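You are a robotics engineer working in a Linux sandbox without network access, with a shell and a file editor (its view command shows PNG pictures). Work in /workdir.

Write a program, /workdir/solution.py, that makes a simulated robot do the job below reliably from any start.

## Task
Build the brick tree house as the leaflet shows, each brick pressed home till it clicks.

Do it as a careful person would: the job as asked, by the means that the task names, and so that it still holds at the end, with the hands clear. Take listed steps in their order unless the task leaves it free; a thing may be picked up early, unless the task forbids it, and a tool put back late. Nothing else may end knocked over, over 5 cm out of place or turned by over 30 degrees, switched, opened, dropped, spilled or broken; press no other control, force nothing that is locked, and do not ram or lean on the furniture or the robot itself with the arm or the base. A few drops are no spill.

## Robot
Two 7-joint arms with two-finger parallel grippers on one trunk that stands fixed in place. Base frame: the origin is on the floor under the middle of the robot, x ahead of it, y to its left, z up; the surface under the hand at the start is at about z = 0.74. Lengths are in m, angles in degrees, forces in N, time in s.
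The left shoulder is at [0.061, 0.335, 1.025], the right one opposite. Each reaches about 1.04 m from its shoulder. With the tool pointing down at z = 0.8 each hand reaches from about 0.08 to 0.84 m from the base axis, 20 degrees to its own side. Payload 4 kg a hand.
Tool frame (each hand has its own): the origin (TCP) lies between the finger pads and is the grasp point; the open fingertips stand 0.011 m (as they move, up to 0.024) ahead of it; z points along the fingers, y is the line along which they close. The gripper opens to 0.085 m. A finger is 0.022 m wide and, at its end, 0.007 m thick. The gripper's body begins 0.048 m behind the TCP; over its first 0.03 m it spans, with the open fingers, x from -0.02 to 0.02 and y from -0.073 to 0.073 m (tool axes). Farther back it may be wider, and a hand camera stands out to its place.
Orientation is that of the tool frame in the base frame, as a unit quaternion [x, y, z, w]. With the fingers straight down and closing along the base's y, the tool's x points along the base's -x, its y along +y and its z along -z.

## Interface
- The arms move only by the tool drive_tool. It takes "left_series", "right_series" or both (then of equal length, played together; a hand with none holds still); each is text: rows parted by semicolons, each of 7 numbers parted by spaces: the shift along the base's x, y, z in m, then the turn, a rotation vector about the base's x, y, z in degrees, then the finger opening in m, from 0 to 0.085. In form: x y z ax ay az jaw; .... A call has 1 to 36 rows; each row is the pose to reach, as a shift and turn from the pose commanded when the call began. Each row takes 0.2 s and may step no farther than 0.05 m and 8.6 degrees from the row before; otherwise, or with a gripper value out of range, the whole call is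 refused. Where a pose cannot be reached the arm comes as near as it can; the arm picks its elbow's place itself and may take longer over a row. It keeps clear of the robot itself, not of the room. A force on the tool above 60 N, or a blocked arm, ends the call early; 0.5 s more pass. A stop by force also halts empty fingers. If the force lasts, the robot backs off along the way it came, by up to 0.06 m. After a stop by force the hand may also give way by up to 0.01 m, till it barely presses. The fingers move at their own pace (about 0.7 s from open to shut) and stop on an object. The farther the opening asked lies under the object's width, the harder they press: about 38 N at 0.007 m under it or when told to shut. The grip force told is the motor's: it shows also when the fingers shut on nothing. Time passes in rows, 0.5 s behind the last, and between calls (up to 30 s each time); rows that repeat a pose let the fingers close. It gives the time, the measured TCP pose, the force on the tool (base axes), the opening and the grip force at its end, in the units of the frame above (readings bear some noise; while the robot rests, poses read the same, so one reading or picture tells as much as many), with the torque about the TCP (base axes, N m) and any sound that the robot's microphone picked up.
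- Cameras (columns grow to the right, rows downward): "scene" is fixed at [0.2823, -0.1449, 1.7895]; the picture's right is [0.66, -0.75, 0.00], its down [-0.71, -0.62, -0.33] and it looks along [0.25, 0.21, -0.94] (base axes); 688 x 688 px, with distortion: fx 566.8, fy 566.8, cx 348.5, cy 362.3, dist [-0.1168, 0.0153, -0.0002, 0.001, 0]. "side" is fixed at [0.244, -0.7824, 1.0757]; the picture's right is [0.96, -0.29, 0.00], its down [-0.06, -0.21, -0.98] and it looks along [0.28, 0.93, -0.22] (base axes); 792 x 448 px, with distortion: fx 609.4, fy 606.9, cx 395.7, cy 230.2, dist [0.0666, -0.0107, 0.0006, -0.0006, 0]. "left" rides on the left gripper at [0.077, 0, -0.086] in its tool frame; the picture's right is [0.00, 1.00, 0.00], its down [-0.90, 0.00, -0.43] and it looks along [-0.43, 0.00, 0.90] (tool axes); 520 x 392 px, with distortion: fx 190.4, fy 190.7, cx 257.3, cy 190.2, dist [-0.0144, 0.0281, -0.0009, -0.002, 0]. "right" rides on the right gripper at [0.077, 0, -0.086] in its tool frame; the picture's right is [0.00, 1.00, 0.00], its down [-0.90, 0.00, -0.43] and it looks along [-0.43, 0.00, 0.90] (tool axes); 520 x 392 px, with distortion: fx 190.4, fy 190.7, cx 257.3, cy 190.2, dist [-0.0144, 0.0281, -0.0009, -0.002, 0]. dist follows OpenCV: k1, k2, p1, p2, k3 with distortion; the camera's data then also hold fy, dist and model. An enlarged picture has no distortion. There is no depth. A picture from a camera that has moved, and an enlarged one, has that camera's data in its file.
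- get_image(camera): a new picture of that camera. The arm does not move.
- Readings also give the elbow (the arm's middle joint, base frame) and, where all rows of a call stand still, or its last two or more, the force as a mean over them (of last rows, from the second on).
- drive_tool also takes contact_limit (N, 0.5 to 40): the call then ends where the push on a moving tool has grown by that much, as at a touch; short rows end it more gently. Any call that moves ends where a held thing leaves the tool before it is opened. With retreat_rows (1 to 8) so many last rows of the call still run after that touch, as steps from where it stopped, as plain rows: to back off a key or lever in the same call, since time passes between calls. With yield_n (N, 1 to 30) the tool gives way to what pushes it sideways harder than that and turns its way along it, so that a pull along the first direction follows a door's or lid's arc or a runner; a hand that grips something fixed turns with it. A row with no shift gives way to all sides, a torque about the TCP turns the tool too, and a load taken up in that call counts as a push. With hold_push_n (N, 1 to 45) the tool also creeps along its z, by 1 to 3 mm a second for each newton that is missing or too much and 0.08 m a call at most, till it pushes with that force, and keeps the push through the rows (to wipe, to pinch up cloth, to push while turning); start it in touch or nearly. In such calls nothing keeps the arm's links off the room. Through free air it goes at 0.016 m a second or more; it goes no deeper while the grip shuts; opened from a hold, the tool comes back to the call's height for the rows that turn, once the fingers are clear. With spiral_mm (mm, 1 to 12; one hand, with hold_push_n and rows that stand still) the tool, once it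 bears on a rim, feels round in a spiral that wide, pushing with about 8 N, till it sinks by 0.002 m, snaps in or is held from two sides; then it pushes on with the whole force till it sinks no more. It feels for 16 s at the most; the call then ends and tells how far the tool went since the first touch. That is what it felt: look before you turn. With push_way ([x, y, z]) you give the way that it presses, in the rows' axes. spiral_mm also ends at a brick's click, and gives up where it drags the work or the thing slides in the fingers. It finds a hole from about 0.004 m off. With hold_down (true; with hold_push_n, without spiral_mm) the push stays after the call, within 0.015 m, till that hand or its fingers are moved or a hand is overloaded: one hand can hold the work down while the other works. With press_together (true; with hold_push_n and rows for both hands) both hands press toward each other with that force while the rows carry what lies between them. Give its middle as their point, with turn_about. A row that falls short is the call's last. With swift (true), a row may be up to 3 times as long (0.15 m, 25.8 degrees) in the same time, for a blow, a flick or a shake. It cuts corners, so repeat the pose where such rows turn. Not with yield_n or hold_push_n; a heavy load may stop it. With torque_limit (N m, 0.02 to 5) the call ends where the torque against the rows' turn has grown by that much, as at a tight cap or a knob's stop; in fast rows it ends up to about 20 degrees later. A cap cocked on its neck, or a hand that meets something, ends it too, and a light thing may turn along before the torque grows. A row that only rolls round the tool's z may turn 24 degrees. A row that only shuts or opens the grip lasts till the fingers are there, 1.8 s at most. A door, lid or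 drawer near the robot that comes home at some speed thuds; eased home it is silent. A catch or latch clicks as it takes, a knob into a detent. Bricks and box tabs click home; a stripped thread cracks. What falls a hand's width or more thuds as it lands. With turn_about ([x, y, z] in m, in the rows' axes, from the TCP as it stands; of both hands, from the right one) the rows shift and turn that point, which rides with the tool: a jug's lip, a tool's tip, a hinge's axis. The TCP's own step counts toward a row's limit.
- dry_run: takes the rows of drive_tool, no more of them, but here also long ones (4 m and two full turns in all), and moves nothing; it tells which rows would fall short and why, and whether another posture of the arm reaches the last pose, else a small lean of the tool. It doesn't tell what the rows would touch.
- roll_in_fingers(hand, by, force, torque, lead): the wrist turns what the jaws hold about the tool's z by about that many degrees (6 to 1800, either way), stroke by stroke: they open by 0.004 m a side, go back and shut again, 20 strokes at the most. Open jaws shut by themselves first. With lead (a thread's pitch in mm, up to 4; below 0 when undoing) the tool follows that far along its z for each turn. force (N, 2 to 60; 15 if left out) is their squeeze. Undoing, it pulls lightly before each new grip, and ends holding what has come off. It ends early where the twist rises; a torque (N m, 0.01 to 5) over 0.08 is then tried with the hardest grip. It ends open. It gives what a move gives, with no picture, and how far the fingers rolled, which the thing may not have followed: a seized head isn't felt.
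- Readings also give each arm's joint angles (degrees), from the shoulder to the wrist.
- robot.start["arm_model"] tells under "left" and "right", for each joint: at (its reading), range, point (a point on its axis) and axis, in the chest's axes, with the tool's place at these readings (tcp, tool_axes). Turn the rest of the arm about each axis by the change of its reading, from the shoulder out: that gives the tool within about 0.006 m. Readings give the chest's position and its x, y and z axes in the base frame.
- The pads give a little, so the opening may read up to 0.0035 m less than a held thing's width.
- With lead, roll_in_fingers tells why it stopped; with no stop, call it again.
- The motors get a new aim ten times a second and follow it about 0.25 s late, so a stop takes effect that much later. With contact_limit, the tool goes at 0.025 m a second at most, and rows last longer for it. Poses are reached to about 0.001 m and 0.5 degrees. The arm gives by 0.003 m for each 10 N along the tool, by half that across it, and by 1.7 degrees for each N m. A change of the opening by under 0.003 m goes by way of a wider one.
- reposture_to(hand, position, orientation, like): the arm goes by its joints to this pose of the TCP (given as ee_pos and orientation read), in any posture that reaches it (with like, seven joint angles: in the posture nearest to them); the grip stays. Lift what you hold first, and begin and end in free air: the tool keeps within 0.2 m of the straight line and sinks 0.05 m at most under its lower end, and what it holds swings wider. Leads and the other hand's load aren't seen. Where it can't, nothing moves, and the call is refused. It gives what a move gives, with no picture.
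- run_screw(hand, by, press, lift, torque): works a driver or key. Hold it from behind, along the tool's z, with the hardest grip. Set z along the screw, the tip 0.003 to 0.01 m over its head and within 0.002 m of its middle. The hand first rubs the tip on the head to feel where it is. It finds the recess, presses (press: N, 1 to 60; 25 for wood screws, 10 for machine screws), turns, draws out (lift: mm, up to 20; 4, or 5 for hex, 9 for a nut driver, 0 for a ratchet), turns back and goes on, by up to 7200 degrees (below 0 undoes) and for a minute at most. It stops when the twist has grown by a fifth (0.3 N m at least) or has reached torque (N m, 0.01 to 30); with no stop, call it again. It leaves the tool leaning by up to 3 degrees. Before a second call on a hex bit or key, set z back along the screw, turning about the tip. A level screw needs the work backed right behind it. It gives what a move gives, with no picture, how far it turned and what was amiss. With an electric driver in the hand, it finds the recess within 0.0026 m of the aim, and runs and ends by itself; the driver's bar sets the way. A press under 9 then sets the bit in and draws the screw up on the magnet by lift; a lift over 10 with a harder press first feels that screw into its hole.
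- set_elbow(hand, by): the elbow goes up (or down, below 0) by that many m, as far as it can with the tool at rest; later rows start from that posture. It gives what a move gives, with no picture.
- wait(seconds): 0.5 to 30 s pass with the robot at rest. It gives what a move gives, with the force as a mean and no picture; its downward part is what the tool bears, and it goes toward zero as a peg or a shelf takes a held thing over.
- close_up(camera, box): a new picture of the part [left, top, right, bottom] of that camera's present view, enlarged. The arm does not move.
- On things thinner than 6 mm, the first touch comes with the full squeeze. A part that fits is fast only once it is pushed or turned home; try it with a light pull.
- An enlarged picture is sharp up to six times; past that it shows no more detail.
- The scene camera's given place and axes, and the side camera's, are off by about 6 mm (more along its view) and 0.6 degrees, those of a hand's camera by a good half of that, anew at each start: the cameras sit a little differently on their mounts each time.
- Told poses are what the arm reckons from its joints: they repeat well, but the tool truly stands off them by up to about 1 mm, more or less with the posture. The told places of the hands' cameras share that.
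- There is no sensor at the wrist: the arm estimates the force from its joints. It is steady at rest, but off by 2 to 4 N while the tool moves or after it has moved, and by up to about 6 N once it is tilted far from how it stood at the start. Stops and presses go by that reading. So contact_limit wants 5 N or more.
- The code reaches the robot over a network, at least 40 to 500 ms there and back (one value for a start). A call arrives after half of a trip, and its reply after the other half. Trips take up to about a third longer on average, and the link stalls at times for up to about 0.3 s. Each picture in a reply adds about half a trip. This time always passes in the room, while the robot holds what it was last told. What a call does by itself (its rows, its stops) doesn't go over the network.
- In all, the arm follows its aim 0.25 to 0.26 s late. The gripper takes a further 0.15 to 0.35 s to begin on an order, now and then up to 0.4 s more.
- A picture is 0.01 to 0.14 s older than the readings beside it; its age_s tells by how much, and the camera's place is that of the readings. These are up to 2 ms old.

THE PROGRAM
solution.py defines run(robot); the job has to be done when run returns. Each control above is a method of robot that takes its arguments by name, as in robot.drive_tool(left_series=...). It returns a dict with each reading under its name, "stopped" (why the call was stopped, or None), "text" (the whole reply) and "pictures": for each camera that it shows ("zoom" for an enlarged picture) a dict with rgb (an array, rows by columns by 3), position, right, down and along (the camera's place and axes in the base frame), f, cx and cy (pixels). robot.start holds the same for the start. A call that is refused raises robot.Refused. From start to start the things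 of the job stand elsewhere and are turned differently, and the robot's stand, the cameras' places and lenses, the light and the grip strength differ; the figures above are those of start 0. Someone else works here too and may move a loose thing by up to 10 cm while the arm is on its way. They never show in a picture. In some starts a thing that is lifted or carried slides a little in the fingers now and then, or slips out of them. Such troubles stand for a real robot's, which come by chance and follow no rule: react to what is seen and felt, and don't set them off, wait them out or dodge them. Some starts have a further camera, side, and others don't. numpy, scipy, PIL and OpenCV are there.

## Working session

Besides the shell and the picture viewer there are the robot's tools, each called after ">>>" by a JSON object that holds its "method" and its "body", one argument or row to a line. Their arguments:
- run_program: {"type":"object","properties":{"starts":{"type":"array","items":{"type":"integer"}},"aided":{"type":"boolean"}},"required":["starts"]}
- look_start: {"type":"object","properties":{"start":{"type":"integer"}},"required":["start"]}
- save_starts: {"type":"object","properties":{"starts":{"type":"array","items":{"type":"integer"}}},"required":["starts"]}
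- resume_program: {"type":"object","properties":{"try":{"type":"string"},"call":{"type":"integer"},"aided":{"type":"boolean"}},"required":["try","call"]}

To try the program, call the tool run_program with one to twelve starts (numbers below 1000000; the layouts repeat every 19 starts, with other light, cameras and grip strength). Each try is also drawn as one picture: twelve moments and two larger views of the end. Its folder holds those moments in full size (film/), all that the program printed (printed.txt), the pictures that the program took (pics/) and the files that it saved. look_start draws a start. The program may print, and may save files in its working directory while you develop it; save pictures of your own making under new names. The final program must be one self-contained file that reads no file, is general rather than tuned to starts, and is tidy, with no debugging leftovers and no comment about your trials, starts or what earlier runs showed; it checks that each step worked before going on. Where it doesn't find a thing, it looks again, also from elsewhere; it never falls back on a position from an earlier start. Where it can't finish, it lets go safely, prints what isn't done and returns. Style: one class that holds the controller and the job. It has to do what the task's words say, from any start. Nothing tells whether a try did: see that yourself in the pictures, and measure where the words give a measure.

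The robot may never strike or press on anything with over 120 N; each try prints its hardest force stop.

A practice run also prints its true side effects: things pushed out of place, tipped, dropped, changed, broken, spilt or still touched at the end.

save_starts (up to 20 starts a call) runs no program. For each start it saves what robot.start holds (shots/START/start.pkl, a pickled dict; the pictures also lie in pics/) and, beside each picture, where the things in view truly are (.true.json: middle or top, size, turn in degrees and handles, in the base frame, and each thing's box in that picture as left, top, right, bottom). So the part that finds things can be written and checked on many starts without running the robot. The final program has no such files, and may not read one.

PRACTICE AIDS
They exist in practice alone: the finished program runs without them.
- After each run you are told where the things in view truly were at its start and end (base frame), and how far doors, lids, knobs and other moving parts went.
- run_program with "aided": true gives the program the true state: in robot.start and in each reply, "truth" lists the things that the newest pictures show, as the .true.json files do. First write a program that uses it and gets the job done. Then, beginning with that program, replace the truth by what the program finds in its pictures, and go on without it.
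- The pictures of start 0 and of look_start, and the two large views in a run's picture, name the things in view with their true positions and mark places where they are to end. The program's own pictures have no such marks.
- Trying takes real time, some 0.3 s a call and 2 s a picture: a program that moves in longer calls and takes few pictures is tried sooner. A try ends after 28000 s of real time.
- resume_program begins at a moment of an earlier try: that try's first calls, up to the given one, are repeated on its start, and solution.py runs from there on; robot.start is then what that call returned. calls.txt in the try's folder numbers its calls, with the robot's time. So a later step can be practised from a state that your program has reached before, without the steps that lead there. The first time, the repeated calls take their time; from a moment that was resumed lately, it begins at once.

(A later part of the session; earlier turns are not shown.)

```bash
cd /workdir/w; sed -n 420,850p p5_job.py
```

```text
    def borne(self, plate, spare=0.0):
        """Whether the base plate would lie firm under the pressing."""
        strip = apply(plate, box_corners((-0.068 - spare, -0.028 - spare, 0), (0.068 + spare, 0.028 + spare, 0)))
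        ground = ground_under(self.board, strip)
        return bool(np.ptp(ground) == 0 and np.ptp(strip[:, 2]) < 0.004 and (strip[:, 2] - ground).max() < 0.008)

    def in_lane(self, shift):
        """The loose parts that the base plate would run into when shifted so."""
        way = np.linspace(0.015 * unit(shift), shift, 12) @ self.plate.pose[:3, :3]
        half = shape("base plate").half + (0.008, 0.008, 1)
        return [part for part in self.loose
                if (np.abs(apply(inverse(self.plate.pose), skin_of([part])[::5]) - way[:, None]) < half).all(2).any()]

    def plate_shift(self):
        """The shift that takes the base plate to a place fit to build on; None where it lies well."""
        frame = self.plate.pose
        if self.borne(frame) and self.builders(frame):
            return None
        yaw, options = np.degrees(np.arctan2(frame[1, 0], frame[0, 0])), []
        for x, y in product(np.arange(-0.15, 0.1, 0.015), np.arange(-0.36, 0.37, 0.02)):
            site = pose(apply(self.board, (x, y, 0)), (0, 0, yaw))
            hands, shift = self.builders(site, 0.025), (site - frame)[:3, 3] * (1, 1, 0)
            if hands and self.borne(site, 0.022) and length(shift) > 0.02:
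                options.append((length(shift) + 0.15 * (2 - len(hands)), shift))
        return cheapest(options, lambda shift: SimpleNamespace(shift=shift, cost=0.12 * len(self.in_lane(shift)))).shift

    def grip_cost(self, hand, part, grip):
        lean = angle_between(part.pose[:3, :3] @ grip.tool[:3, 2], -UP)
        return grip.cost + (lean / 30) ** 2 + 0.2 * (hand != self.hand) if lean < 61 else np.inf

    def plan_seating(self, part, obstacles=None):
        """The best way to take a part and put it straight into the model, or None."""
        built, obstacles = skin_of(self.structure()), self.obstacles(part) if obstacles is None else obstacles

        def complete(hand, grip):
            take = self.fit_hand(hand, part.pose @ grip.tool, grip.width, obstacles)
            seat = take and self.seat_for(hand, self.built, grip, self.plate.pose)
            if seat and gap(hand_boxes(grip.width), seat.tool, built) > 0.0015:
                return SimpleNamespace(part=part, hand=hand, grip=grip, opening=take.opening, put=None,
                                       cost=take.cost + seat.cost)
            return None

        options = [(self.grip_cost(hand, part, grip) + 30 * (1 + grip.tool[2, 2]), hand, grip)
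                   for hand in SIDES for grip in grips(part.kind) if grip.seats]
        return cheapest([option for option in options if option[0] < np.inf], complete)

    def free_sites(self, kind, start, hand, obstacles):
        """Clear places on the board that this hand and one that builds both reach, the best first."""
        sites = apply(self.board, [(x, y, 0) for x in np.arange(-0.14, 0.15, 0.02) for y in np.arange(-0.40, 0.41, 0.02)])
        things = np.r_[obstacles, self.lane][::3]
        room = (cdist(sites[:, :2], things[:, :2]) - 0.8 * (things[:, 2] - BOARD - 0.03).clip(0)).min(1)
        room = np.minimum(room, inside_board(self.board, sites) + 0.02) - length(shape(kind).half)
        builders = self.builders(self.plate.pose) or list(SIDES)
        reach = np.maximum(range_of(hand, sites), np.min([range_of(side, sites) for side in builders], 0))
        cost = 60 * (0.035 - room).clip(0) + 30 * (reach - 0.65).clip(0) + np.linalg.norm(sites - start, axis=1)
        return [sites[index] for index in cost.argsort()[:24:3] if room[index] > 0.004]

    def plan_putting(self, kind, hand, grip, resting, sites, obstacles, ready):
        """A pose at one of some sites to set a gripped part down in, resting in a given way; or None.

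        With ready it must be possible to take the part from there straight into the model. A part
        that lies on its side is easiest to tip up with its studs across the arm's way.
        """
        solid = shape(kind)
        resting = shifted(resting, -apply(resting, solid.centre) * (1, 1, 0) - lowest(kind, resting) * UP)
        tool = resting @ grip.tool
        if apply(tool, hand_corners(grip.width))[:, 2].min() < 0.0004:
            return None
        for rank, site in enumerate(sites):
            plans = []
            for yaw in range(0, 360, 20):
                frame = pose(site, (0, 0, yaw)) @ resting
                put = self.fit_hand(hand, frame @ grip.tool, grip.width, obstacles)
                if put:
                    endwise = abs(frame[:3, 2] @ unit((site - shoulder(hand)) * (1, 1, 0)) + 0.15)
                    turn = apart(frame @ grip.tool, self.aim[hand])[1]
                    plans.append(SimpleNamespace(pose=frame, opening=put.opening,
                                                 cost=put.cost + 2 * endwise + turn / 500 + 0.1 * rank))
            for plan in sorted(plans, key=lambda plan: plan.cost)[:4]:
                if not ready or self.plan_seating(placed(kind, plan.pose), obstacles):
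                    return plan
        return None

    def plan_moving(self, part, ready, ways=None):
        """The best way to take a part and set it down elsewhere, turned toward upright; or None."""
        obstacles = self.obstacles(part)
        sites = {hand: self.free_sites(part.kind, centre_of(part), hand, obstacles) for hand in SIDES}

        def complete(hand, grip, resting, upright):
            take = self.fit_hand(hand, part.pose @ grip.tool, grip.width, obstacles)
            put = take and self.plan_putting(part.kind, hand, grip, resting, sites[hand], obstacles, ready and upright)
            return put and SimpleNamespace(part=part, hand=hand, grip=grip, opening=take.opening, put=put,
                                           cost=take.cost + put.cost)

        options = []
        for grip, (resting, regrasps) in product(grips(part.kind), ways or restings(part.kind)):
            across, ahead = resting[2, :3] @ grip.tool[:3, 1:3]
            if abs(across) < 0.1 and ahead < -0.49:
                lean = np.degrees(np.arccos(-ahead.clip(-1, 1)))
                options += [(self.grip_cost(hand, part, grip) + (lean / 30) ** 2 + 20 * regrasps,
                             hand, grip, resting, regrasps == 0) for hand in SIDES]
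        return cheapest([option for option in options if option[0] < np.inf], complete)

    def plan_using(self, part):
        return self.plan_seating(part) or self.plan_moving(part, True) or self.plan_freeing(part)

    def plan_clearing(self, part):
        return self.plan_moving(part, False) or self.plan_freeing(part)

    def plan_freeing(self, part):
        """A way to carry a part that can't be turned over where it lies into the open, just as it lies."""
        return self.plan_moving(part, False, [(pose(turn=part.pose[:3, :3]), 1)]) if part.pose[2, 2] < 0.9 else None

    def plan_dragging(self, part, shift):
        """A hand and its pose with the shut fingertips on a part, from which it can slide the part so.

        They bear on it behind its middle, or it would tip over.
        """
        solid, upward = shape(part.kind), np.abs(part.pose[2, :3]).argmax() == np.arange(3)
        half = np.diff(solid.box, axis=0)[0] / 2
        local = solid.skin - solid.box.mean(0)
        top = local @ (upward * np.sign(part.pose[2, :3])) > half @ upward - 1e-6
        spots = skin_of([part])[top & (upward | (np.abs(local) < half - 0.004)).all(1)]
        cost = np.linalg.norm(spots - centre_of(part) + 0.011 * unit(shift), axis=1)
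        cost += 10 * (0.005 - inside_board(self.board, spots)).clip(0)
        others = self.structure()[1:] if part is self.plate else self.structure()
        obstacles = skin_of(others + [other for other in self.loose if other is not part])
        for spot in spots[cost.argsort()[::12]]:
            for hand in sorted(SIDES, key=lambda side: max(range_of(side, np.array([spot, spot + shift])))):
                for stance in stances(hand, spot, 0):
                    tools = [shifted(on_tips(stance), share * shift) for share in (0, 0.5, 1)]
                    if all(self.effort(hand, shifted(tool, lift * UP)) < 1 for tool in tools for lift in (0, 0.03)) and all(
                            gap(hand_boxes(0), tool, obstacles) > 0.004
                            and intrusion(self.board, apply(tool, hand_corners(0))) < 0.005 for tool in tools):
                        return hand, tools[0]
        raise RuntimeError(f"no hand gets at the {part.kind}")

    # ------------------------------------------------------------ handling

    def take(self, plan):
        """Grip a part as planned and lift it."""
        self.use(plan.hand)
        tool = plan.part.pose @ plan.grip.tool
        self.jaw[self.hand] = plan.opening
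        self.travel(drawn_in(self.hand, tool @ pose((0, 0, -0.035))))
        if abs(self.readings[f"{self.hand}_grip_width"] - plan.opening) > 0.003:
            self.set_jaw(plan.opening)
        self.move(tool, contact_limit=8)
        self.forget(plan.part)
        self.held = SimpleNamespace(kind=plan.part.kind, tool=plan.grip.tool, width=plan.grip.width)
        self.set_jaw(plan.grip.width - 0.009)
        self.rise(0.035)

    def release(self, opening):
        self.held = None
        self.set_jaw(opening)
        self.rise(0.035)

    def set_down(self, put):
        """Lower the held part onto the board and let go of it."""
        tool = put.pose @ self.held.tool
        self.travel(drawn_in(self.hand, shifted(tool, 0.03 * UP)))
        self.drive(self.path_to(tool, step=0.004), contact_limit=7)
        self.loose.append(placed(self.held.kind, put.pose))
        if put.pose[2, 2] < 0.9:
            self.avoid.append((self.hand, tool))
        self.release(put.opening)

    def drag(self, part, shift):
        """Press on a part with the shut fingers and slide it."""
        hand, tool = self.plan_dragging(part, shift)
        self.use(hand)
        self.jaw[hand] = 0
        self.travel(shifted(tool, 0.025 * UP))
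        self.set_jaw(0)
        if self.drive(self.path_to(shifted(tool, -0.016 * UP), step=0.003), contact_limit=6):
            self.drive([self.aim[hand]] * 8 + self.path_to(shifted(self.aim[hand], shift), step=0.01),
                       hold_push_n=8, push_way=[0, 0, -1])
            self.aim[hand] = self.tool(hand)
            part.pose = shifted(part.pose, (self.aim[hand] - tool)[:3, 3] * (1, 1, 0))
        self.avoid.append((hand, tool))
        self.rise(0.04)

    def fit_held(self, view):
        """Measure how the held part sits between the fingers; it may have slid or tipped there."""
        held, tool = self.held, self.tool(self.hand)
        axes = np.abs(held.tool[:3, :3])
        slack = (*axes @ (0.005, 0.002, 0.005), *axes @ (1, 8, 1))
        guesses = [(0, 0, 0.0), (0, 0, 0.003), (0.005, 0, 0.006), (-0.005, 0, 0.006), (0, 12, 0.007), (0, -12, 0.007)]
        best = max((fit(view, [(held.kind, np.eye(4))], tool @ pose((0, 0, slid), (0, pitch, 0)) @ inverse(held.tool),
                        slack, COARSE + FINE[-2:] if search else FINE[1:], solids_of(self.structure()), search)
                    for slid, pitch, search in guesses),
                   key=lambda found: found.score - np.dot(apart(found.pose, tool @ inverse(held.tool)), (10, 0.01)))
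        if best.score < 0.45:
            raise RuntimeError(f"the held {held.kind} can't be made out")
        held.tool = inverse(best.pose) @ tool
        return placed(held.kind, best.pose)

    def gauge(self):
        """Measure the held part and the model in one picture; None where the model can't be made out.

        Gives the move that takes the part into its place, and how far it is beside and above its studs.
        """
        solid = shape(self.held.kind)
        view = self.picture(apply(self.tool(self.hand), (0.01, 0, 0.035)), 0.10 + solid.half[0])
        held = self.fit_held(view)
        plate = self.fit_plate(view, self.plate.pose, [held])
        if min(plate.rim, plate.score) < 0.45:
            return None
        self.plate.pose = plate.pose
        places = [plate.pose @ slot(self.built) @ pose(turn=(0, 0, turn)) for turn in range(0, 360, solid.period)]
        way = min(places, key=lambda place: apart(place, held.pose)[1]) @ inverse(held.pose)
        studs = apply(plate.pose, studs_under(self.built))
        gaps = (apply(inverse(way), studs) - studs) @ plate.pose[:3, :3]
        return SimpleNamespace(way=way, beside=np.linalg.norm(gaps[:, :2], axis=1).max(), above=gaps[:, 2])

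    def align(self):
        """Hover over the held part's place till it is measured from there; gives the aim that seats it."""
        for _ in range(6):
            seat = self.seat_for(self.hand, self.built, self.held, self.plate.pose)
            if not seat or gap(hand_boxes(self.held.width), seat.tool, skin_of(self.structure())) < 0.0003:
                raise RuntimeError(f"the {self.held.kind} has to be gripped anew")
            self.travel(shifted(seat.tool, HOVER * UP))
            before, found = self.plate.pose, self.gauge()
            if not found or apart(before, self.plate.pose)[0] > 0.006:
                self.find_plate()
            elif found.beside < 0.005 and length(turn_of(found.way)) < 3:
                return found.way @ self.aim[self.hand]
        raise RuntimeError(f"the {self.held.kind} can't be lined up")

    def bearing_down(self, seat, depth):
        """The aim that bears straight down on the studs, by so much past their tops."""
        outward = unit((seat[:3, 3] - shoulder(self.hand)) * (1, 1, 0))
        return shifted(seat, (STUD_HEIGHT - depth) * UP - SWERVE * max(depth, 0) * outward)

    def engage(self, seat):
        """Rest the held part lightly on its studs and shift it till it is in line; gives its aim then, or None.

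        It comes down a little to the side on which no part of its layer stands yet.
        """
        hand, aside = self.hand, 0.002 * self.plate.pose[:3, 0]
        if self.drive(self.path_to(shifted(seat, aside + 0.025 * UP), shifted(seat, aside + 0.008 * UP), step=0.005),
                      contact_limit=8):
            return None
        for tries_left in (3, 2, 1, 0):
            self.drive(self.path_to(self.bearing_down(seat, -0.002))
                       + [self.bearing_down(seat, depth) for depth in (-0.002, -0.001, 0, 0.001, 0.002, 0.003)])
            height, found = self.tool(hand)[2, 3], self.gauge()
            resting = height > self.aim[hand][2, 3] + 0.0007
            if not found or found.beside > 0.005 or length(turn_of(found.way)) > 5:
                return seat if resting and not found else None
            above = np.clip(found.above.mean(), LEAD_IN, STUD_HEIGHT if resting else 0.008)
            allowed = 0.002 if not tries_left else 0.001 if found.above.max() < LEAD_IN else 0.0006
            if resting and found.beside < allowed:
                return pose((*seat[:2, 3], height - above), seat[:3, :3])
            self.drive([shifted(self.aim[hand], (height + 0.003 - self.aim[hand][2, 3]) * UP)])
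            seat = found.way @ seat
            seat[2, 3] = height - above
        return None

    def press(self, seat):
        """Bear down ever harder, with the tool kept level, till a click, a slip or ample force; then ease off."""
        hand, clicks, level, aim = self.hand, self.clicks, self.tool(self.hand), seat
        for depth in np.arange(0.007, 0.05, 0.004):
            aim = pose(seat[:3, 3], (level @ inverse(self.tool(hand)) @ aim)[:3, :3])
            stopped = self.drive(self.path_to(self.bearing_down(aim, depth), step=0.002))
            sunk = (seat - self.tool(hand))[2, 3]
            if stopped or self.clicks > clicks or sunk > 0.004 or self.readings[f"{hand}_force"][2] > 40:
                break
        self.drive(self.path_to(shifted(seat, -(sunk + 0.002) * UP), step=0.008))
        return sunk

    def tamp(self):
        """Press the part of the present step home from above, with the shut fingers."""
        solid = shape(LEAFLET[self.built][0])
        top = apply(self.plate.pose @ slot(self.built), (*solid.studs.mean(0) / 2, solid.height + STUD_HEIGHT))
        tools = map(on_tips, stances(self.hand, top, posture(self.hand, self.aim[self.hand]).yaw))
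        seat = next(tool for tool in tools if strain(self.hand, shifted(tool, 0.02 * UP)) < np.inf)
        self.set_jaw(0)
        self.travel(shifted(seat, 0.02 * UP))
        self.drive(self.path_to(self.bearing_down(seat, 0.002), step=0.003))
        self.press(seat)
        self.rise(0.035)

    def proud(self):
        """Look how far the part of the present step stands above its place; None where it isn't seen there."""
        kind, place = LEAFLET[self.built][0], slot(self.built)
        for turn in (0, 120, -120):
            part = placed(kind, self.plate.pose @ place)
            self.loose.append(part)
            try:
                view = self.look_at(centre_of(part), 0.13 + shape(kind).half[0],
                                    posture(self.hand, self.aim[self.hand]).yaw + turn, self.hand)
                plate = self.fit_plate(view, self.plate.pose)
            finally:
                self.forget(part)
            home = plate.pose @ place
            found = max((fit(view, [(kind, np.eye(4))], shifted(home, height * UP), (0.004, 0.004, 0.004, 3, 3, 3),
                             COARSE[2:] + FINE[-2:], solids_of(self.structure())) for height in (0, 0.0035)),
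                        key=lambda found: found.score)
            *beside, height = (inverse(home) @ found.pose)[:3, 3]
            if min(found.score, plate.score, plate.rim) > 0.45 and length(beside) < 0.002:
                self.plate.pose = plate.pose
                return height
        return None

    def seat(self):
        """Put the held part into the model. Once pressed it is never lifted, for the model would come along."""
        kind, clicks = self.held.kind, self.clicks
        for _ in range(3):
            seat = self.engage(self.align())
            if seat is not None or self.clicks > clicks:
                break
            self.rise(HOVER)
        else:
            raise RuntimeError(f"the {kind} doesn't find its studs")
        if self.clicks == clicks and self.press(seat) < -0.002:
            self.drive([self.aim[self.hand]] * 2, hold_push_n=28, spiral_mm=2, push_way=[0, 0, -1])
            self.aim[self.hand] = self.tool(self.hand)
        self.release(self.held.width + 0.014)
        for tamps_left in (2, 1, 0):
            height, clicked = self.proud(), self.clicks > clicks
            flush = height is not None and height < (0.0027 if clicked else 0.0018)
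            if clicked and (flush or height is None) or not tamps_left and (clicked or flush):
                self.built += 1
                return
            if height is None or not tamps_left:
                self.loose.append(placed(kind, shifted(self.plate.pose @ slot(self.built), STUD_HEIGHT * UP)))
                raise RuntimeError(f"the {kind} doesn't stand in its place")
            self.tamp()

    def free_hand(self):
        """Set down what the working hand holds, or note where it was lost, and lift the hand clear."""
        if self.held and self.readings[f"{self.hand}_grip_width"] > self.jaw[self.hand] + 0.003:
            self.held.width = self.readings[f"{self.hand}_grip_width"]
            self.rise(0.035)
            obstacles = self.obstacles()
            sites = self.free_sites(self.held.kind, self.aim[self.hand][:3, 3], self.hand, obstacles)
            for resting, _ in restings(self.held.kind):
                put = self.plan_putting(self.held.kind, self.hand, self.held, resting, sites, obstacles, False)
                if put:
                    return self.set_down(put)
        if self.held:
            self.note_lost(self.held.kind, self.aim[self.hand][:3, 3])
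        return self.release(self.held.width + 0.016 if self.held else self.jaw[self.hand])

    # ------------------------------------------------------------ the job

    def advance(self):
        """Do the next thing: clear the base plate's way, slide it, bring a part to hand or build it in."""
        self.take_stock()
        shift, kind = self.plate_shift(), LEAFLET[self.built][0]
        strays = [part for part in self.loose if over(centre_of(part), self.plate, 0.004)]
        self.lane = np.zeros((0, 3))
        if shift is not None:
            strays += self.in_lane(shift)
            self.lane = np.concatenate([skin_of([self.plate]) + step for step in np.linspace(0, shift, 5)])
            if not strays:
                self.drag(self.plate, shift)
                return self.find_plate()
        parts = strays or [part for part in self.loose if part.kind == kind]
        planner = self.plan_using if shift is None and all(part.kind == kind for part in parts) else self.plan_clearing
        plans = [self.plan_seating(part) for part in parts if planner == self.plan_using]
        plans = list(filter(None, plans)) or list(islice(filter(None, map(planner, parts)), 1))
        plan = min(plans, key=lambda plan: plan.cost, default=None)
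        part = plan.part if plan else parts[0]
        hand = plan.hand if plan else min(SIDES, key=lambda side: range_of(side, centre_of(part)))
        part = self.inspect(part, hand, posture(hand, part.pose @ plan.grip.tool).yaw if plan else 0)
        plan = part and planner(part)
        if plan:
            self.take(plan)
            return self.set_down(plan.put) if plan.put else self.seat()
        if part:
            site = self.free_sites(part.kind, centre_of(part), hand, self.obstacles(part))[0]
            self.drag(part, (site - centre_of(part)) * (1, 1, 0))
        return None

    def persist(self, action, done):
        """Repeat an action till something is done; after a trouble, first free the hand."""
        troubles, shaken = 0, False
        for _ in range(30):
            try:
                if shaken and self.hand:
                    self.free_hand()
                shaken = False
                action()
            except (RuntimeError, self.robot.Refused) as trouble:
                print(f"Trying again: {trouble}.")
                self.avoid.append((self.hand, self.goal))
                troubles, shaken = troubles + 1, True
            if done() or troubles > MAX_TROUBLES or self.readings["clock"] > PATIENCE:
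                break
        self.avoid = []
        if not done():
            raise LookupError("the next step doesn't succeed")

    def prepare(self):
        if self.board is None:
            for hand in SIDES:
                self.use(hand)
                with suppress(self.robot.Refused):
                    self.unwind()
            self.survey()
        for hand in SIDES:
            if not self.offset[hand].any():
                self.calibrate(hand)
        self.take_stock()
        self.find_plate()
        self.ready = True

    def build(self):
        self.persist(self.prepare, lambda: self.ready)
        for step in range(len(LEAFLET)):
            self.persist(self.advance, lambda: self.built > step)

    def run(self):
        try:
            self.build()
            print("The tree house is built: every part clicked home and was seen in its place.")
        except (RuntimeError, LookupError, self.robot.Refused) as trouble:
            print(f"Stopped: {trouble}. Not built in: {', '.join(kind for kind, *_ in LEAFLET[self.built:])}.")
            with suppress(RuntimeError, self.robot.Refused):
                self.free_hand()
        with suppress(RuntimeError, self.robot.Refused):
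            self.park()


def run(robot):
    TreeHouseBuilder(robot).run()
```

```bash
cd /workdir/w; cat p4_arm.py; cat trace.py; cat e11.py; cat sum.sh; cat mock.py
```

```text
# ---------------------------------------------------------------- the arms and their room

SIDES = {"left": 1, "right": -1}
SHOULDER = np.array([0.061, 0.335, 1.025])
UPPER_ARM, FOREARM, WRIST_TO_TCP = 0.421, 0.314, 0.310
STRETCH, ELBOW_OUT = 0.722, 15
DOWN = np.diag([1.0, -1.0, -1.0])
WIDE = 0.085
REST_JOINTS = [-79, 15, -60, 103, 13, 70, 115]  # either arm at its rest, with the elbow up and a little out


def shoulder(hand):
    return SHOULDER * (1, SIDES[hand], 1)


def range_of(hand, points):
    """How far points are from a shoulder, as seen from above."""
    return np.linalg.norm((points - shoulder(hand))[..., :2], axis=-1)


def wrist_of(tool):
    return tool[:3, 3] - WRIST_TO_TCP * tool[:3, 2]


def tool_pose(place, yaw, lean=(0, 0, 0)):
    """The tool pointing down with its x axis (the camera's side) toward yaw, then tipped by lean."""
    return pose(place, lean) @ pose(turn=(0, 0, yaw)) @ pose(turn=DOWN)


def posture(hand, tool, elbow=None):
    """How the arm stands at a tool pose, with the elbow where it is told or else up and a little out.

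    The yaw is counted on from the forearm's heading, so that turning from one yaw to
    another never runs through the wrist's end stop.
    """
    wrist = wrist_of(tool)
    stretch = length(wrist - shoulder(hand))
    if elbow is None:
        way = unit(wrist - shoulder(hand))
        along = min((UPPER_ARM ** 2 - FOREARM ** 2 + stretch ** 2) / (2 * stretch), UPPER_ARM)
        up = Rotation.from_rotvec(-SIDES[hand] * ELBOW_OUT * way, degrees=True).apply(unit(UP - way[2] * way))
        elbow = shoulder(hand) + along * way + np.sqrt(UPPER_ARM ** 2 - along ** 2) * up
    lean = turn_between(-UP, tool[:3, 2])
    forearm, side = apply(pose(turn=-lean), [wrist - elbow, tool[:3, 0]])
    heading = np.degrees(np.arctan2(forearm[1], forearm[0]))
    twist = wrapped(np.degrees(np.arctan2(side[1], side[0])) - heading)
    stoop = np.cross(unit(wrist - elbow), tool[:3, 2]) @ unit(np.cross(UP, wrist - shoulder(hand)))
    return SimpleNamespace(stretch=stretch, bend=angle_between(wrist - elbow, tool[:3, 2]), stoop=stoop,
                           twist=twist, yaw=heading + twist, lean=lean)


def strain(hand, tool):
    """How near to its limits the arm stands at a tool pose: 0 is easy, inf is out of reach.

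    The hand must stoop from the forearm's line: a straight wrist would have to spin round.
    """
    if not 0.33 < length(wrist_of(tool) - shoulder(hand)) < STRETCH:
        return np.inf
    arm = posture(hand, tool)
    if arm.stoop < 0.33 or arm.bend > 108 or abs(arm.twist) > 150:
        return np.inf
    return (abs(arm.twist) / 180) ** 2 + np.maximum(0, (20 * (arm.stretch - 0.69), (arm.bend - 95) / 20, 0.55 - arm.stoop)).sum()


def rest_pose(hand):
    return tool_pose((0.36, 0.50 * SIDES[hand], 1.02), -100 * SIDES[hand])


def drawn_in(hand, tool):
    """The pose itself, or where that is too far, the nearest one at its height."""
    way = wrist_of(tool) - shoulder(hand)
    excess = length(way[:2]) - np.sqrt(max(STRETCH ** 2 - way[2] ** 2, 0))
    return shifted(tool, -max(excess, 0) * unit(way * (1, 1, 0)))


def path_through(hand, poses, step, elbow=None):
    """Tool poses at most a step apart, from the first of some poses through the others."""
    arms = [posture(hand, tool, None if index else elbow) for index, tool in enumerate(poses)]
    states = [np.r_[tool[:3, 3], arm.yaw, arm.lean] for tool, arm in zip(poses, arms)]
    path = []
    for start, end in zip(states, states[1:]):
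        way = end - start
        count = int(np.ceil(max(length(way[:3]) / step, (abs(way[3]) + length(way[4:])) / 8, 1)))
        path += [tool_pose(state[:3], state[3], state[4:]) for state in np.linspace(start, end, count + 1)[1:]]
    return path


def stances(hand, point, yaw):
    """Tool poses at a point: first upright and near a yaw, then leaning ever more toward the shoulder."""
    outward = unit((point - shoulder(hand)) * (1, 1, 0))
    choices = sorted(product(range(0, 51, 10), range(-180, 180, 20)), key=lambda pair: 4 * pair[0] + abs(pair[1]))
    return (tool_pose(point, yaw + turn, lean * np.cross(outward, UP)) for lean, turn in choices)


@lru_cache(None)
def hand_corners(opening):
    return np.concatenate([box_corners(*box) for box in hand_boxes(opening)])


def on_tips(stance):
    """The tool, turned as at a stance, with the lowest part of its shut fingertips at that point."""
    corners = apply(stance, hand_corners(0))
    return shifted(stance, stance[:3, 3] - corners[corners[:, 2] < corners[:, 2].min() + 0.001].mean(0))


def gap(boxes, frame, points):
    """The least distance, up to 0.03, from boxes that ride on a frame to some points; below 0 inside."""
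    points = apply(inverse(frame), points)
    points = points[((points > boxes[:, 0].min(0) - 0.03) & (points < boxes[:, 1].max(0) + 0.03)).all(1)]
    return float(np.maximum(boxes[:, None, 0] - points, points - boxes[:, None, 1]).max(2).min(initial=0.03))


def inside_board(board, points):
    """How far points are within the board's rim, as seen from above."""
    return (BOARD_HALF - np.abs(apply(inverse(board), points)[..., :2])).min(-1)


def ground_under(board, points):
    return np.where(inside_board(board, points) > -0.004, BOARD, TABLE)


def intrusion(board, points):
    """How deep points reach to where other things stand: the leaflet behind the board, low things beside it."""
    x, y, z = apply(inverse(board), points).T
    behind = x - BOARD_HALF[0] - 0.45 * (z + BOARD - TABLE)
    beside = np.minimum(np.abs(y) - BOARD_HALF[1] - 0.015, 0.065 - z)
    return max(0.0, behind.max(), beside.max())


@lru_cache(None)
def grips(kind):
    """The ways to hold a part: the tool's pose in the part's frame, the width held and a cost."""
    solid, found = shape(kind), []
    for axis, sign, angle in product(range(3), (1, -1), np.arange(0, 360, 7.5)):
        width = round(solid.box[1, axis] - solid.box[0, axis], 4)
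        across = sign * np.eye(3)[axis]
        ahead = Rotation.from_rotvec(angle * across, degrees=True).apply(np.eye(3)[axis - 1])
        axes = np.c_[np.cross(across, ahead), across, ahead]
        middle = solid.box.mean(0) if axis == 2 else solid.centre
        if solid.sloped:
            middle = middle + [(0, 0, -0.005), (0, 0, 0), (-0.008, 0, 0)][axis]
        awkward = axis == 2 or axis == 0 and solid.period != 90
        for back, shift in product((0, 0.001, 0.002, 0.003, 0.0045, 0.006), (0, -0.02, 0.02, -0.04, 0.04)):
            if (width < 0.07 and abs(shift) <= (solid.half[0] - 0.012) * (axis > 0)
                    and (solid.height == BRICK or back < 0.0011 + 0.011 * abs(axes[2, 0]))):
                tool = pose(middle + (shift, 0, 0) + (0.0026 - back - fingertip(width)) * ahead, axes)
                found.append(SimpleNamespace(tool=tool, width=width, cost=100 * back + 30 * abs(shift) + awkward,
                                             seats=not awkward and not shift and ahead[2] < -0.96))
    return found


def restings(kind):
    """How a part can be set down: the turn that rests it, and the regrasps it then still needs.

    Slopes and plates, which can't stand on an end, are set on an edge from which they tip upright.
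    """
    solid = shape(kind)
    tips = (-72, 72) if solid.height == PLATE else (-90, 53 if solid.sloped else 90)
    found = [(pose(), 0)] + [(pose(turn=(0, tip, 0)), 1) for tip in tips]
    if solid.height == BRICK:
        found += [(pose(turn=(sign * 90, 0, 0)), 1 + (solid.half[0] > 0.035)) for sign in (1, -1)]
    return found


def cheapest(options, complete):
    """The best plan from options (cost, ...), where complete(...) gives a plan with a further cost, or None."""
    best = None
    for cost, *option in sorted(options, key=lambda entry: entry[0]):
        if best and cost > best.cost:
            break
        plan = complete(*option)
        if plan:
            plan.cost += cost
            best = plan if not best or plan.cost < best.cost else best
    return best


# ======== development only
import pickle, time, os
np.set_printoptions(precision=1, suppress=True, linewidth=200)
LOG = []; T0 = time.time(); B = TreeHouseBuilder; CALLS = [0]; TRUTH = {}
VERBOSE = open('trace.txt', 'w')
def say(s, *a):
    print('%5.0f c%-4d' % (s.readings['clock'], CALLS[0]), *a, file=VERBOSE, flush=True)
def mm(v): return np.asarray(v) * 1000
def brief(p):
    if p is None: return 'None'
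    return '%s@%s tilt%.0f yaw%.0f m%.2f' % (p.kind, np.round(mm(centre_of(p))).astype(int), angle_between(p.pose[:3, 2], UP), np.degrees(np.arctan2(p.pose[1, 0], p.pose[0, 0])), getattr(p, 'merit', 0))
def wrap(name, before=None, after=None):
    f = getattr(B, name)
    def g(s, *a, **k):
        c = before(s, *a, **k) if before else None
        t = time.process_time()
        try: r = f(s, *a, **k)
        except Exception as e:
            if not getattr(e, 'said', 0): say(s, '!!', name, repr(e)); e.said = 1
            raise
        if after: after(s, r, c, *a, **k)
        return r
    setattr(B, name, g)
class Spy:
    def __init__(s, r): s.r = r; s.start = r.start; s.Refused = r.Refused; s.last = dict(text='')
    def __getattr__(s, n):
        def call(**k):
            CALLS[0] += 1; s.last = getattr(s.r, n)(**k); return s.last
        return call
def snap(s): return dict(board=s.board, plate=s.plate and s.plate.pose.copy(), built=s.built, loose=[(p.kind, p.pose.copy()) for p in s.loose], held=s.held and dict(vars(s.held)), offsets=dict(s.offset))
def _pic(s, r, c, point, span):
    rep = s.robot.last; pic = dict(rep['pictures']['zoom']); pic['rgb'] = cv2.imencode('.png', pic['rgb'])[1]
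    LOG.append(dict(hand=s.hand, pic=pic, tool=s.tool(s.hand), jaw=round(s.readings[s.hand + '_grip_width'], 3), offset=s.offset[s.hand], truth=rep.get('truth'), call=CALLS[0], tag=STACK[-1] if STACK else '', **snap(s)))
    say(s, '  pic', len(LOG) - 1, LOG[-1]['tag'], s.hand, np.round(mm(point)), round(span, 2))
wrap('picture', after=_pic)
STACK = []
def tagged(name):
    f = getattr(B, name)
    def g(s, *a, **k):
        STACK.append(name)
        try: return f(s, *a, **k)
        finally: STACK.pop()
    setattr(B, name, g)
for n in ('survey', 'take_stock', 'inspect', 'calibrate', 'find_plate', 'search_model', 'align', 'engage', 'proud', 'tamp', 'press', 'take', 'set_down', 'drag', 'release'): tagged(n)
def _drive(s, r, c, path, **k):
    R = s.readings; h = s.hand; e = s.tool(h); tag = STACK[-1] if STACK else ''
    extra = [l for l in R['text'].split('\n') if 'reach' in l or 'heard' in l or 'felt' in l]
    d, a = apart(e, path[-1]); s.peak = max(getattr(s, 'peak', 0), R[h + '_force'][2])
    if tag in ('press', 'engage', 'drag', 'tamp') or r or extra or d > 0.002 or a > 1:
        say(s, '   drive', tag, h, 'to', mm(path[-1][:3, 3]), 'err', mm((e - path[-1])[:3, 3]), '%.1fdeg' % a, 'F', R[h + '_force'], 'T', R[h + '_wrist_torque'], 'w', R[h + '_grip_width'], 'J', np.round(R[h + '_joint angles']).astype(int).tolist() if a > 3 else '', (r or '')[:110], [x[:120] for x in extra if 'stopped' not in x])
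wrap('drive', after=_drive)
wrap('free_hand', before=lambda s: say(s, '  FREE', s.held and s.held.kind, s.readings[s.hand + '_grip_width'], mm(s.tool(s.hand)[:3, 3]), s.readings['stopped'], s.readings.get('heard')))
wrap('absorb', after=lambda s, r, c, v: say(s, '   fresh:', '; '.join(brief(p) for p in r), '| missing', len(s.missing())))
wrap('survey', after=lambda s, r, c: say(s, 'board', mm(s.board[:3, 3]), turn_of(s.board), 'plate', brief(s.plate), 'missing', s.missing()))
wrap('calibrate', after=lambda s, r, c, h: say(s, 'offset', h, mm(s.offset[h])))
wrap('find_plate', after=lambda s, r, c: say(s, 'plate', brief(s.plate)))
wrap('fit_plate', after=lambda s, r, c, v, fr, *a, **k: say(s, '   plate fit %.2f rim %.2f n %d' % (r.score, r.rim, r.support), 'moved', mm((r.pose - fr)[:3, 3]), turn_of(r.pose @ inverse(fr))))
wrap('fit_held', before=lambda s, v: s.held.tool.copy(), after=lambda s, r, c, v: say(s, '   held scores ' + ' '.join('%.2f' % f.score for f in FITS[-6:]), 'moved(tool axes)', mm(apply(inverse(s.held.tool), shape(r.kind).centre) - apply(inverse(c), shape(r.kind).centre)), turn_of(inverse(s.held.tool) @ c)))
wrap('take', before=lambda s, p: say(s, 'TAKE', brief(p.part), p.hand, 'lean %.0f' % angle_between((p.part.pose @ p.grip.tool)[:3, 2], -UP), 'gripcost %.1f cost %.1f open %.3f' % (p.grip.cost, p.cost, p.opening), 'PUT ' + brief(placed(p.part.kind, p.put.pose)) if p.put else 'SEAT %d' % s.built))
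wrap('drag', before=lambda s, p, sh: say(s, 'DRAG', brief(p), mm(sh)))
wrap('press', before=lambda s, seat: (setattr(s, 'peak', 0), setattr(s, 'c0', s.clicks), say(s, '  press seat', mm(seat[:3, 3]))), after=lambda s, r, c, seat: say(s, '  PRESSED', s.built, 'sunk %.1f' % mm(r), 'F %.0f' % s.peak, 'grip', s.readings[s.hand + '_gripper_force'], 'clicked' if s.clicks > s.c0 else '!! NO CLICK'))
def _gauge(s, r, c):
    if r:
        st = apply(s.plate.pose, studs_under(s.built)); g = (apply(inverse(r.way), st) - st).mean(0) * (1, 1, 0); t = s.tool(s.hand)
        say(s, '   GAUGE', STACK[-1] if STACK else '', s.built, 'off(tool xy) %.2f %.2f' % tuple(mm(g @ t[:3, :2])), 'beside %.2f above %.2f %.2f' % (mm(r.beside), mm(r.above.min()), mm(r.above.max())), 'turn', turn_of(inverse(r.way)) @ t[:3, :3])
    else: say(s, '   !! GAUGE none')
wrap('gauge', after=_gauge)
wrap('proud', after=lambda s, r, c: say(s, '  PROUD', s.built, '!! None' if r is None else '%.2f' % mm(r), 'scores', ['%.2f' % f.score for f in FITS[-2:]], 'clicks', s.clicks, 'real %.0f cpu %.0f' % (time.time() - T0, time.process_time())))
wrap('unwind', before=lambda s: say(s, '  !! UNWIND' if s.board is not None else 'unwind', s.robot.last['text'][:200], s.readings[s.hand + '_joint angles']))
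wrap('tamp', before=lambda s: say(s, '  !! TAMP'))
FITS = []; _fit = fit
def fit(*a, **k):
    FITS[:] = FITS[-7:] + [_fit(*a, **k)]; return FITS[-1]
def run(robot):
    b = B(Spy(robot))
    import threading, faulthandler
    faulthandler.dump_traceback_later(LIMIT, exit=True, file=VERBOSE)
    try: b.run()
    finally:
        pickle.dump(LOG, open('log.pkl', 'wb')); print('real %.0f cpu %.0f sim %.0f pics %d calls %d' % (time.time() - T0, time.process_time(), b.readings['clock'], len(LOG), CALLS[0]))
MAX_TROUBLES = 4; LIMIT = 3000
_fo = fallen_onto
def fallen_onto(*a):
    t = time.process_time(); r = _fo(*a); print('        FALLEN', a[1], brief(r), '%.0fs' % (time.process_time() - t), file=VERBOSE, flush=True); return r

def run(robot):
    b = B(Spy(robot)); b.prepare()
    far = sorted([p for p in b.loose if p.kind in ('green 2x6', 'light green 2x4', 'blue slope', 'brown 2x2', 'orange 2x8')], key=lambda p: -centre_of(p)[0])[:4]
    for part in far:
        hand = min(SIDES, key=lambda side: range_of(side, centre_of(part)))
        part = b.inspect(part, hand, 0); site = b.free_sites(part.kind, centre_of(part), hand, b.obstacles(part))[0]
        shift = (site - centre_of(part)) * (1, 1, 0); print('DRAG', brief(part), mm(shift)); b.drag(part, shift); print('   expected', brief(part), 'lean %.0f' % angle_between(b.tool(b.hand)[:3, 2], -UP))
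        print('   found', brief(b.inspect(part, hand, 0))); b.avoid = []
#!/bin/bash
# sum.sh RUN: notable events of all starts of a run
for d in /workdir/runs/$1_start*; do echo "== $(basename $d)"; grep -h '!!\|DRAG\|PUT\|stopped in\|felt' $d/trace.txt | sed 's/ T \[[^]]*\]//; s/gripcost//; s/RuntimeError//' | cut -c1-${2:-170}; 
python3 - $d <<'P'
import re,sys
t=open(sys.argv[1]+'/trace.txt').read()
print('   engage tries',''.join(str(len(re.findall(r'GAUGE engage %d '%i,t))) for i in range(15)),'F',' '.join(re.findall(r'PRESSED \d+ sunk \S+ F (\d+)',t)),'grip',set(re.findall(r'grip (\d+)\.\d',t)))
f=[(float(a),float(b)) for a,b in re.findall(r'plate fit (\S+) rim (\S+)',t)]; h=[max(map(float,x.split())) for x in re.findall(r'held scores ([\d. ]+) moved',t)]
if f and h: print('   min plate',sorted(min(x) for x in f)[:4],'min held',sorted(h)[:3],'proud',' '.join(re.findall(r'PROUD \d+ (\S+)',t)))
P
done
"""Planner on the true layouts, without physics or pictures."""
from dev import *
import numpy as np
g=load('p1_geometry','p2_fit','p3_find','p4_arm','p5_job'); globals().update(g)
np.set_printoptions(precision=1,suppress=True,linewidth=200)
def truth(s):
    T={}
    for f in glob.glob(f'/workdir/shots/{s}/pics/*.true.json'):
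        j=json.load(open(f)); j=j if isinstance(j,list) else j.get('things',j)
        for t in j: T[(t['name'],tuple(t['centre']))]=t
    P=[]
    for t in T.values():
        k=NAMES[t['name']]; so=shape(k); R=pose(turn=(0,0,t['yaw']))
        if t['tilt']>60: R=pose(turn=(0,0,t['yaw']))@pose(turn=(90,0,0))
        elif t['tilt']: R=pose(turn=(0,t['tilt']*(1 if t['centre'][0]>0.66 else -1),0))@R
        F=shifted(R,np.array(t['centre'])-apply(R,so.box.mean(0))); z=0.751 if t['foot_top_z'][0]>0.746 else 0.740
        P.append(placed(k,shifted(F,(z-lowest(k,F))*UP)))
    return P
class Rob:
    Refused=ValueError
    def __init__(s,n): s.start=pickle.load(open(f'/workdir/shots/{n}/start.pkl','rb'))
class M(TreeHouseBuilder):
    def tool(s,h): return s.aim[h] if hasattr(s,'aim') else super().tool(h)
    def path_to(s,*goals,step=0.045): return path_through(s.hand,[s.aim[s.hand],*goals],step)
    def drive(s,path,**k):
        for p in path:
            if length(wrist_of(p)-shoulder(s.hand))>0.729: s.note.append('FAR%.0f'%(1000*length(wrist_of(p)-shoulder(s.hand)))); break
        s.rows+=len(path)+3; s.aim[s.hand]=path[-1]; s.readings[s.hand+'_grip_width']=s.held.width if s.held else s.jaw[s.hand]
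        if k.get('contact_limit')==6: s.aim[s.hand]=shifted(path[-1],0.016*UP); return 'touch'
    def picture(s,*a): return None
    def arrives(s,goals):
        lo=min(posture(s.hand,p).stoop for p in s.path_to(*goals))
        if lo<0.3: s.note.append('STOOP%.2f'%lo)
        return True
    def inspect(s,p,h,yaw): s.look_at(centre_of(p),0.15,yaw,h); return p
    def find_plate(s):
        s.look_at(centre_of(s.plate),0.3)
        if inside_board(s.board,centre_of(s.plate))>0: s.plate.pose=pose((*s.plate.pose[:2,3],BOARD),(0,0,np.degrees(np.arctan2(s.plate.pose[1,0],s.plate.pose[0,0]))))
    def survey(s): pass
    def set_down(s,put):
        super().set_down(put); p=s.loose[-1]
        if 0.1<p.pose[2,2]<0.9:
            F=pose(p.pose[:3,3],pose(turn=turn_between(p.pose[:3,2],UP))[:3,:3]@p.pose[:3,:3]); F[2,3]=BOARD; p.pose=F; s.note.append('tip')
    def calibrate(s,h): pass
    def take(s,p):
        s.note.append(('' if not p.put else 'mv:')+p.hand[0]+'%.0f'%angle_between((p.part.pose@p.grip.tool)[:3,2],-UP)+('(%s %.1f)'%(p.part.kind,p.cost) if p.cost>5 else '')); super().take(p)
    def drag(s,p,sh): s.note.append('DRAG %s %s'%(p.kind,sh[:2]*1000)); super().drag(p,sh)
    def seat(s):
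        seat=s.seat_for(s.hand,s.built,s.held,s.plate.pose); s.travel(shifted(seat.tool,HOVER*UP)); s.aim[s.hand]=seat.tool; s.release(0.046); s.built+=1
if __name__=='__main__':
  for n in map(int,sys.argv[1:]):
    P=truth(n); m=M(Rob(n)); m.note=[]; m.rows=0; m.plate=[p for p in P if p.kind=='base plate'][0]; m.loose=[p for p in P if p is not m.plate]
    ys=[centre_of(p)[1] for p in P]; by={0:.03,1:.15,2:.16,3:.198,4:.25,5:.25,6:.198,7:.155,8:.144,9:.102,10:.15,11:.055,12:.15,13:.2,14:.146,15:.036,16:.215,17:.028,18:.178}[n]
    m.board=pose((0.661,by,BOARD)); t=time.time(); m.run(); print(n,'%.0fs'%(time.time()-t),'rows',m.rows,' '.join(m.note))
```

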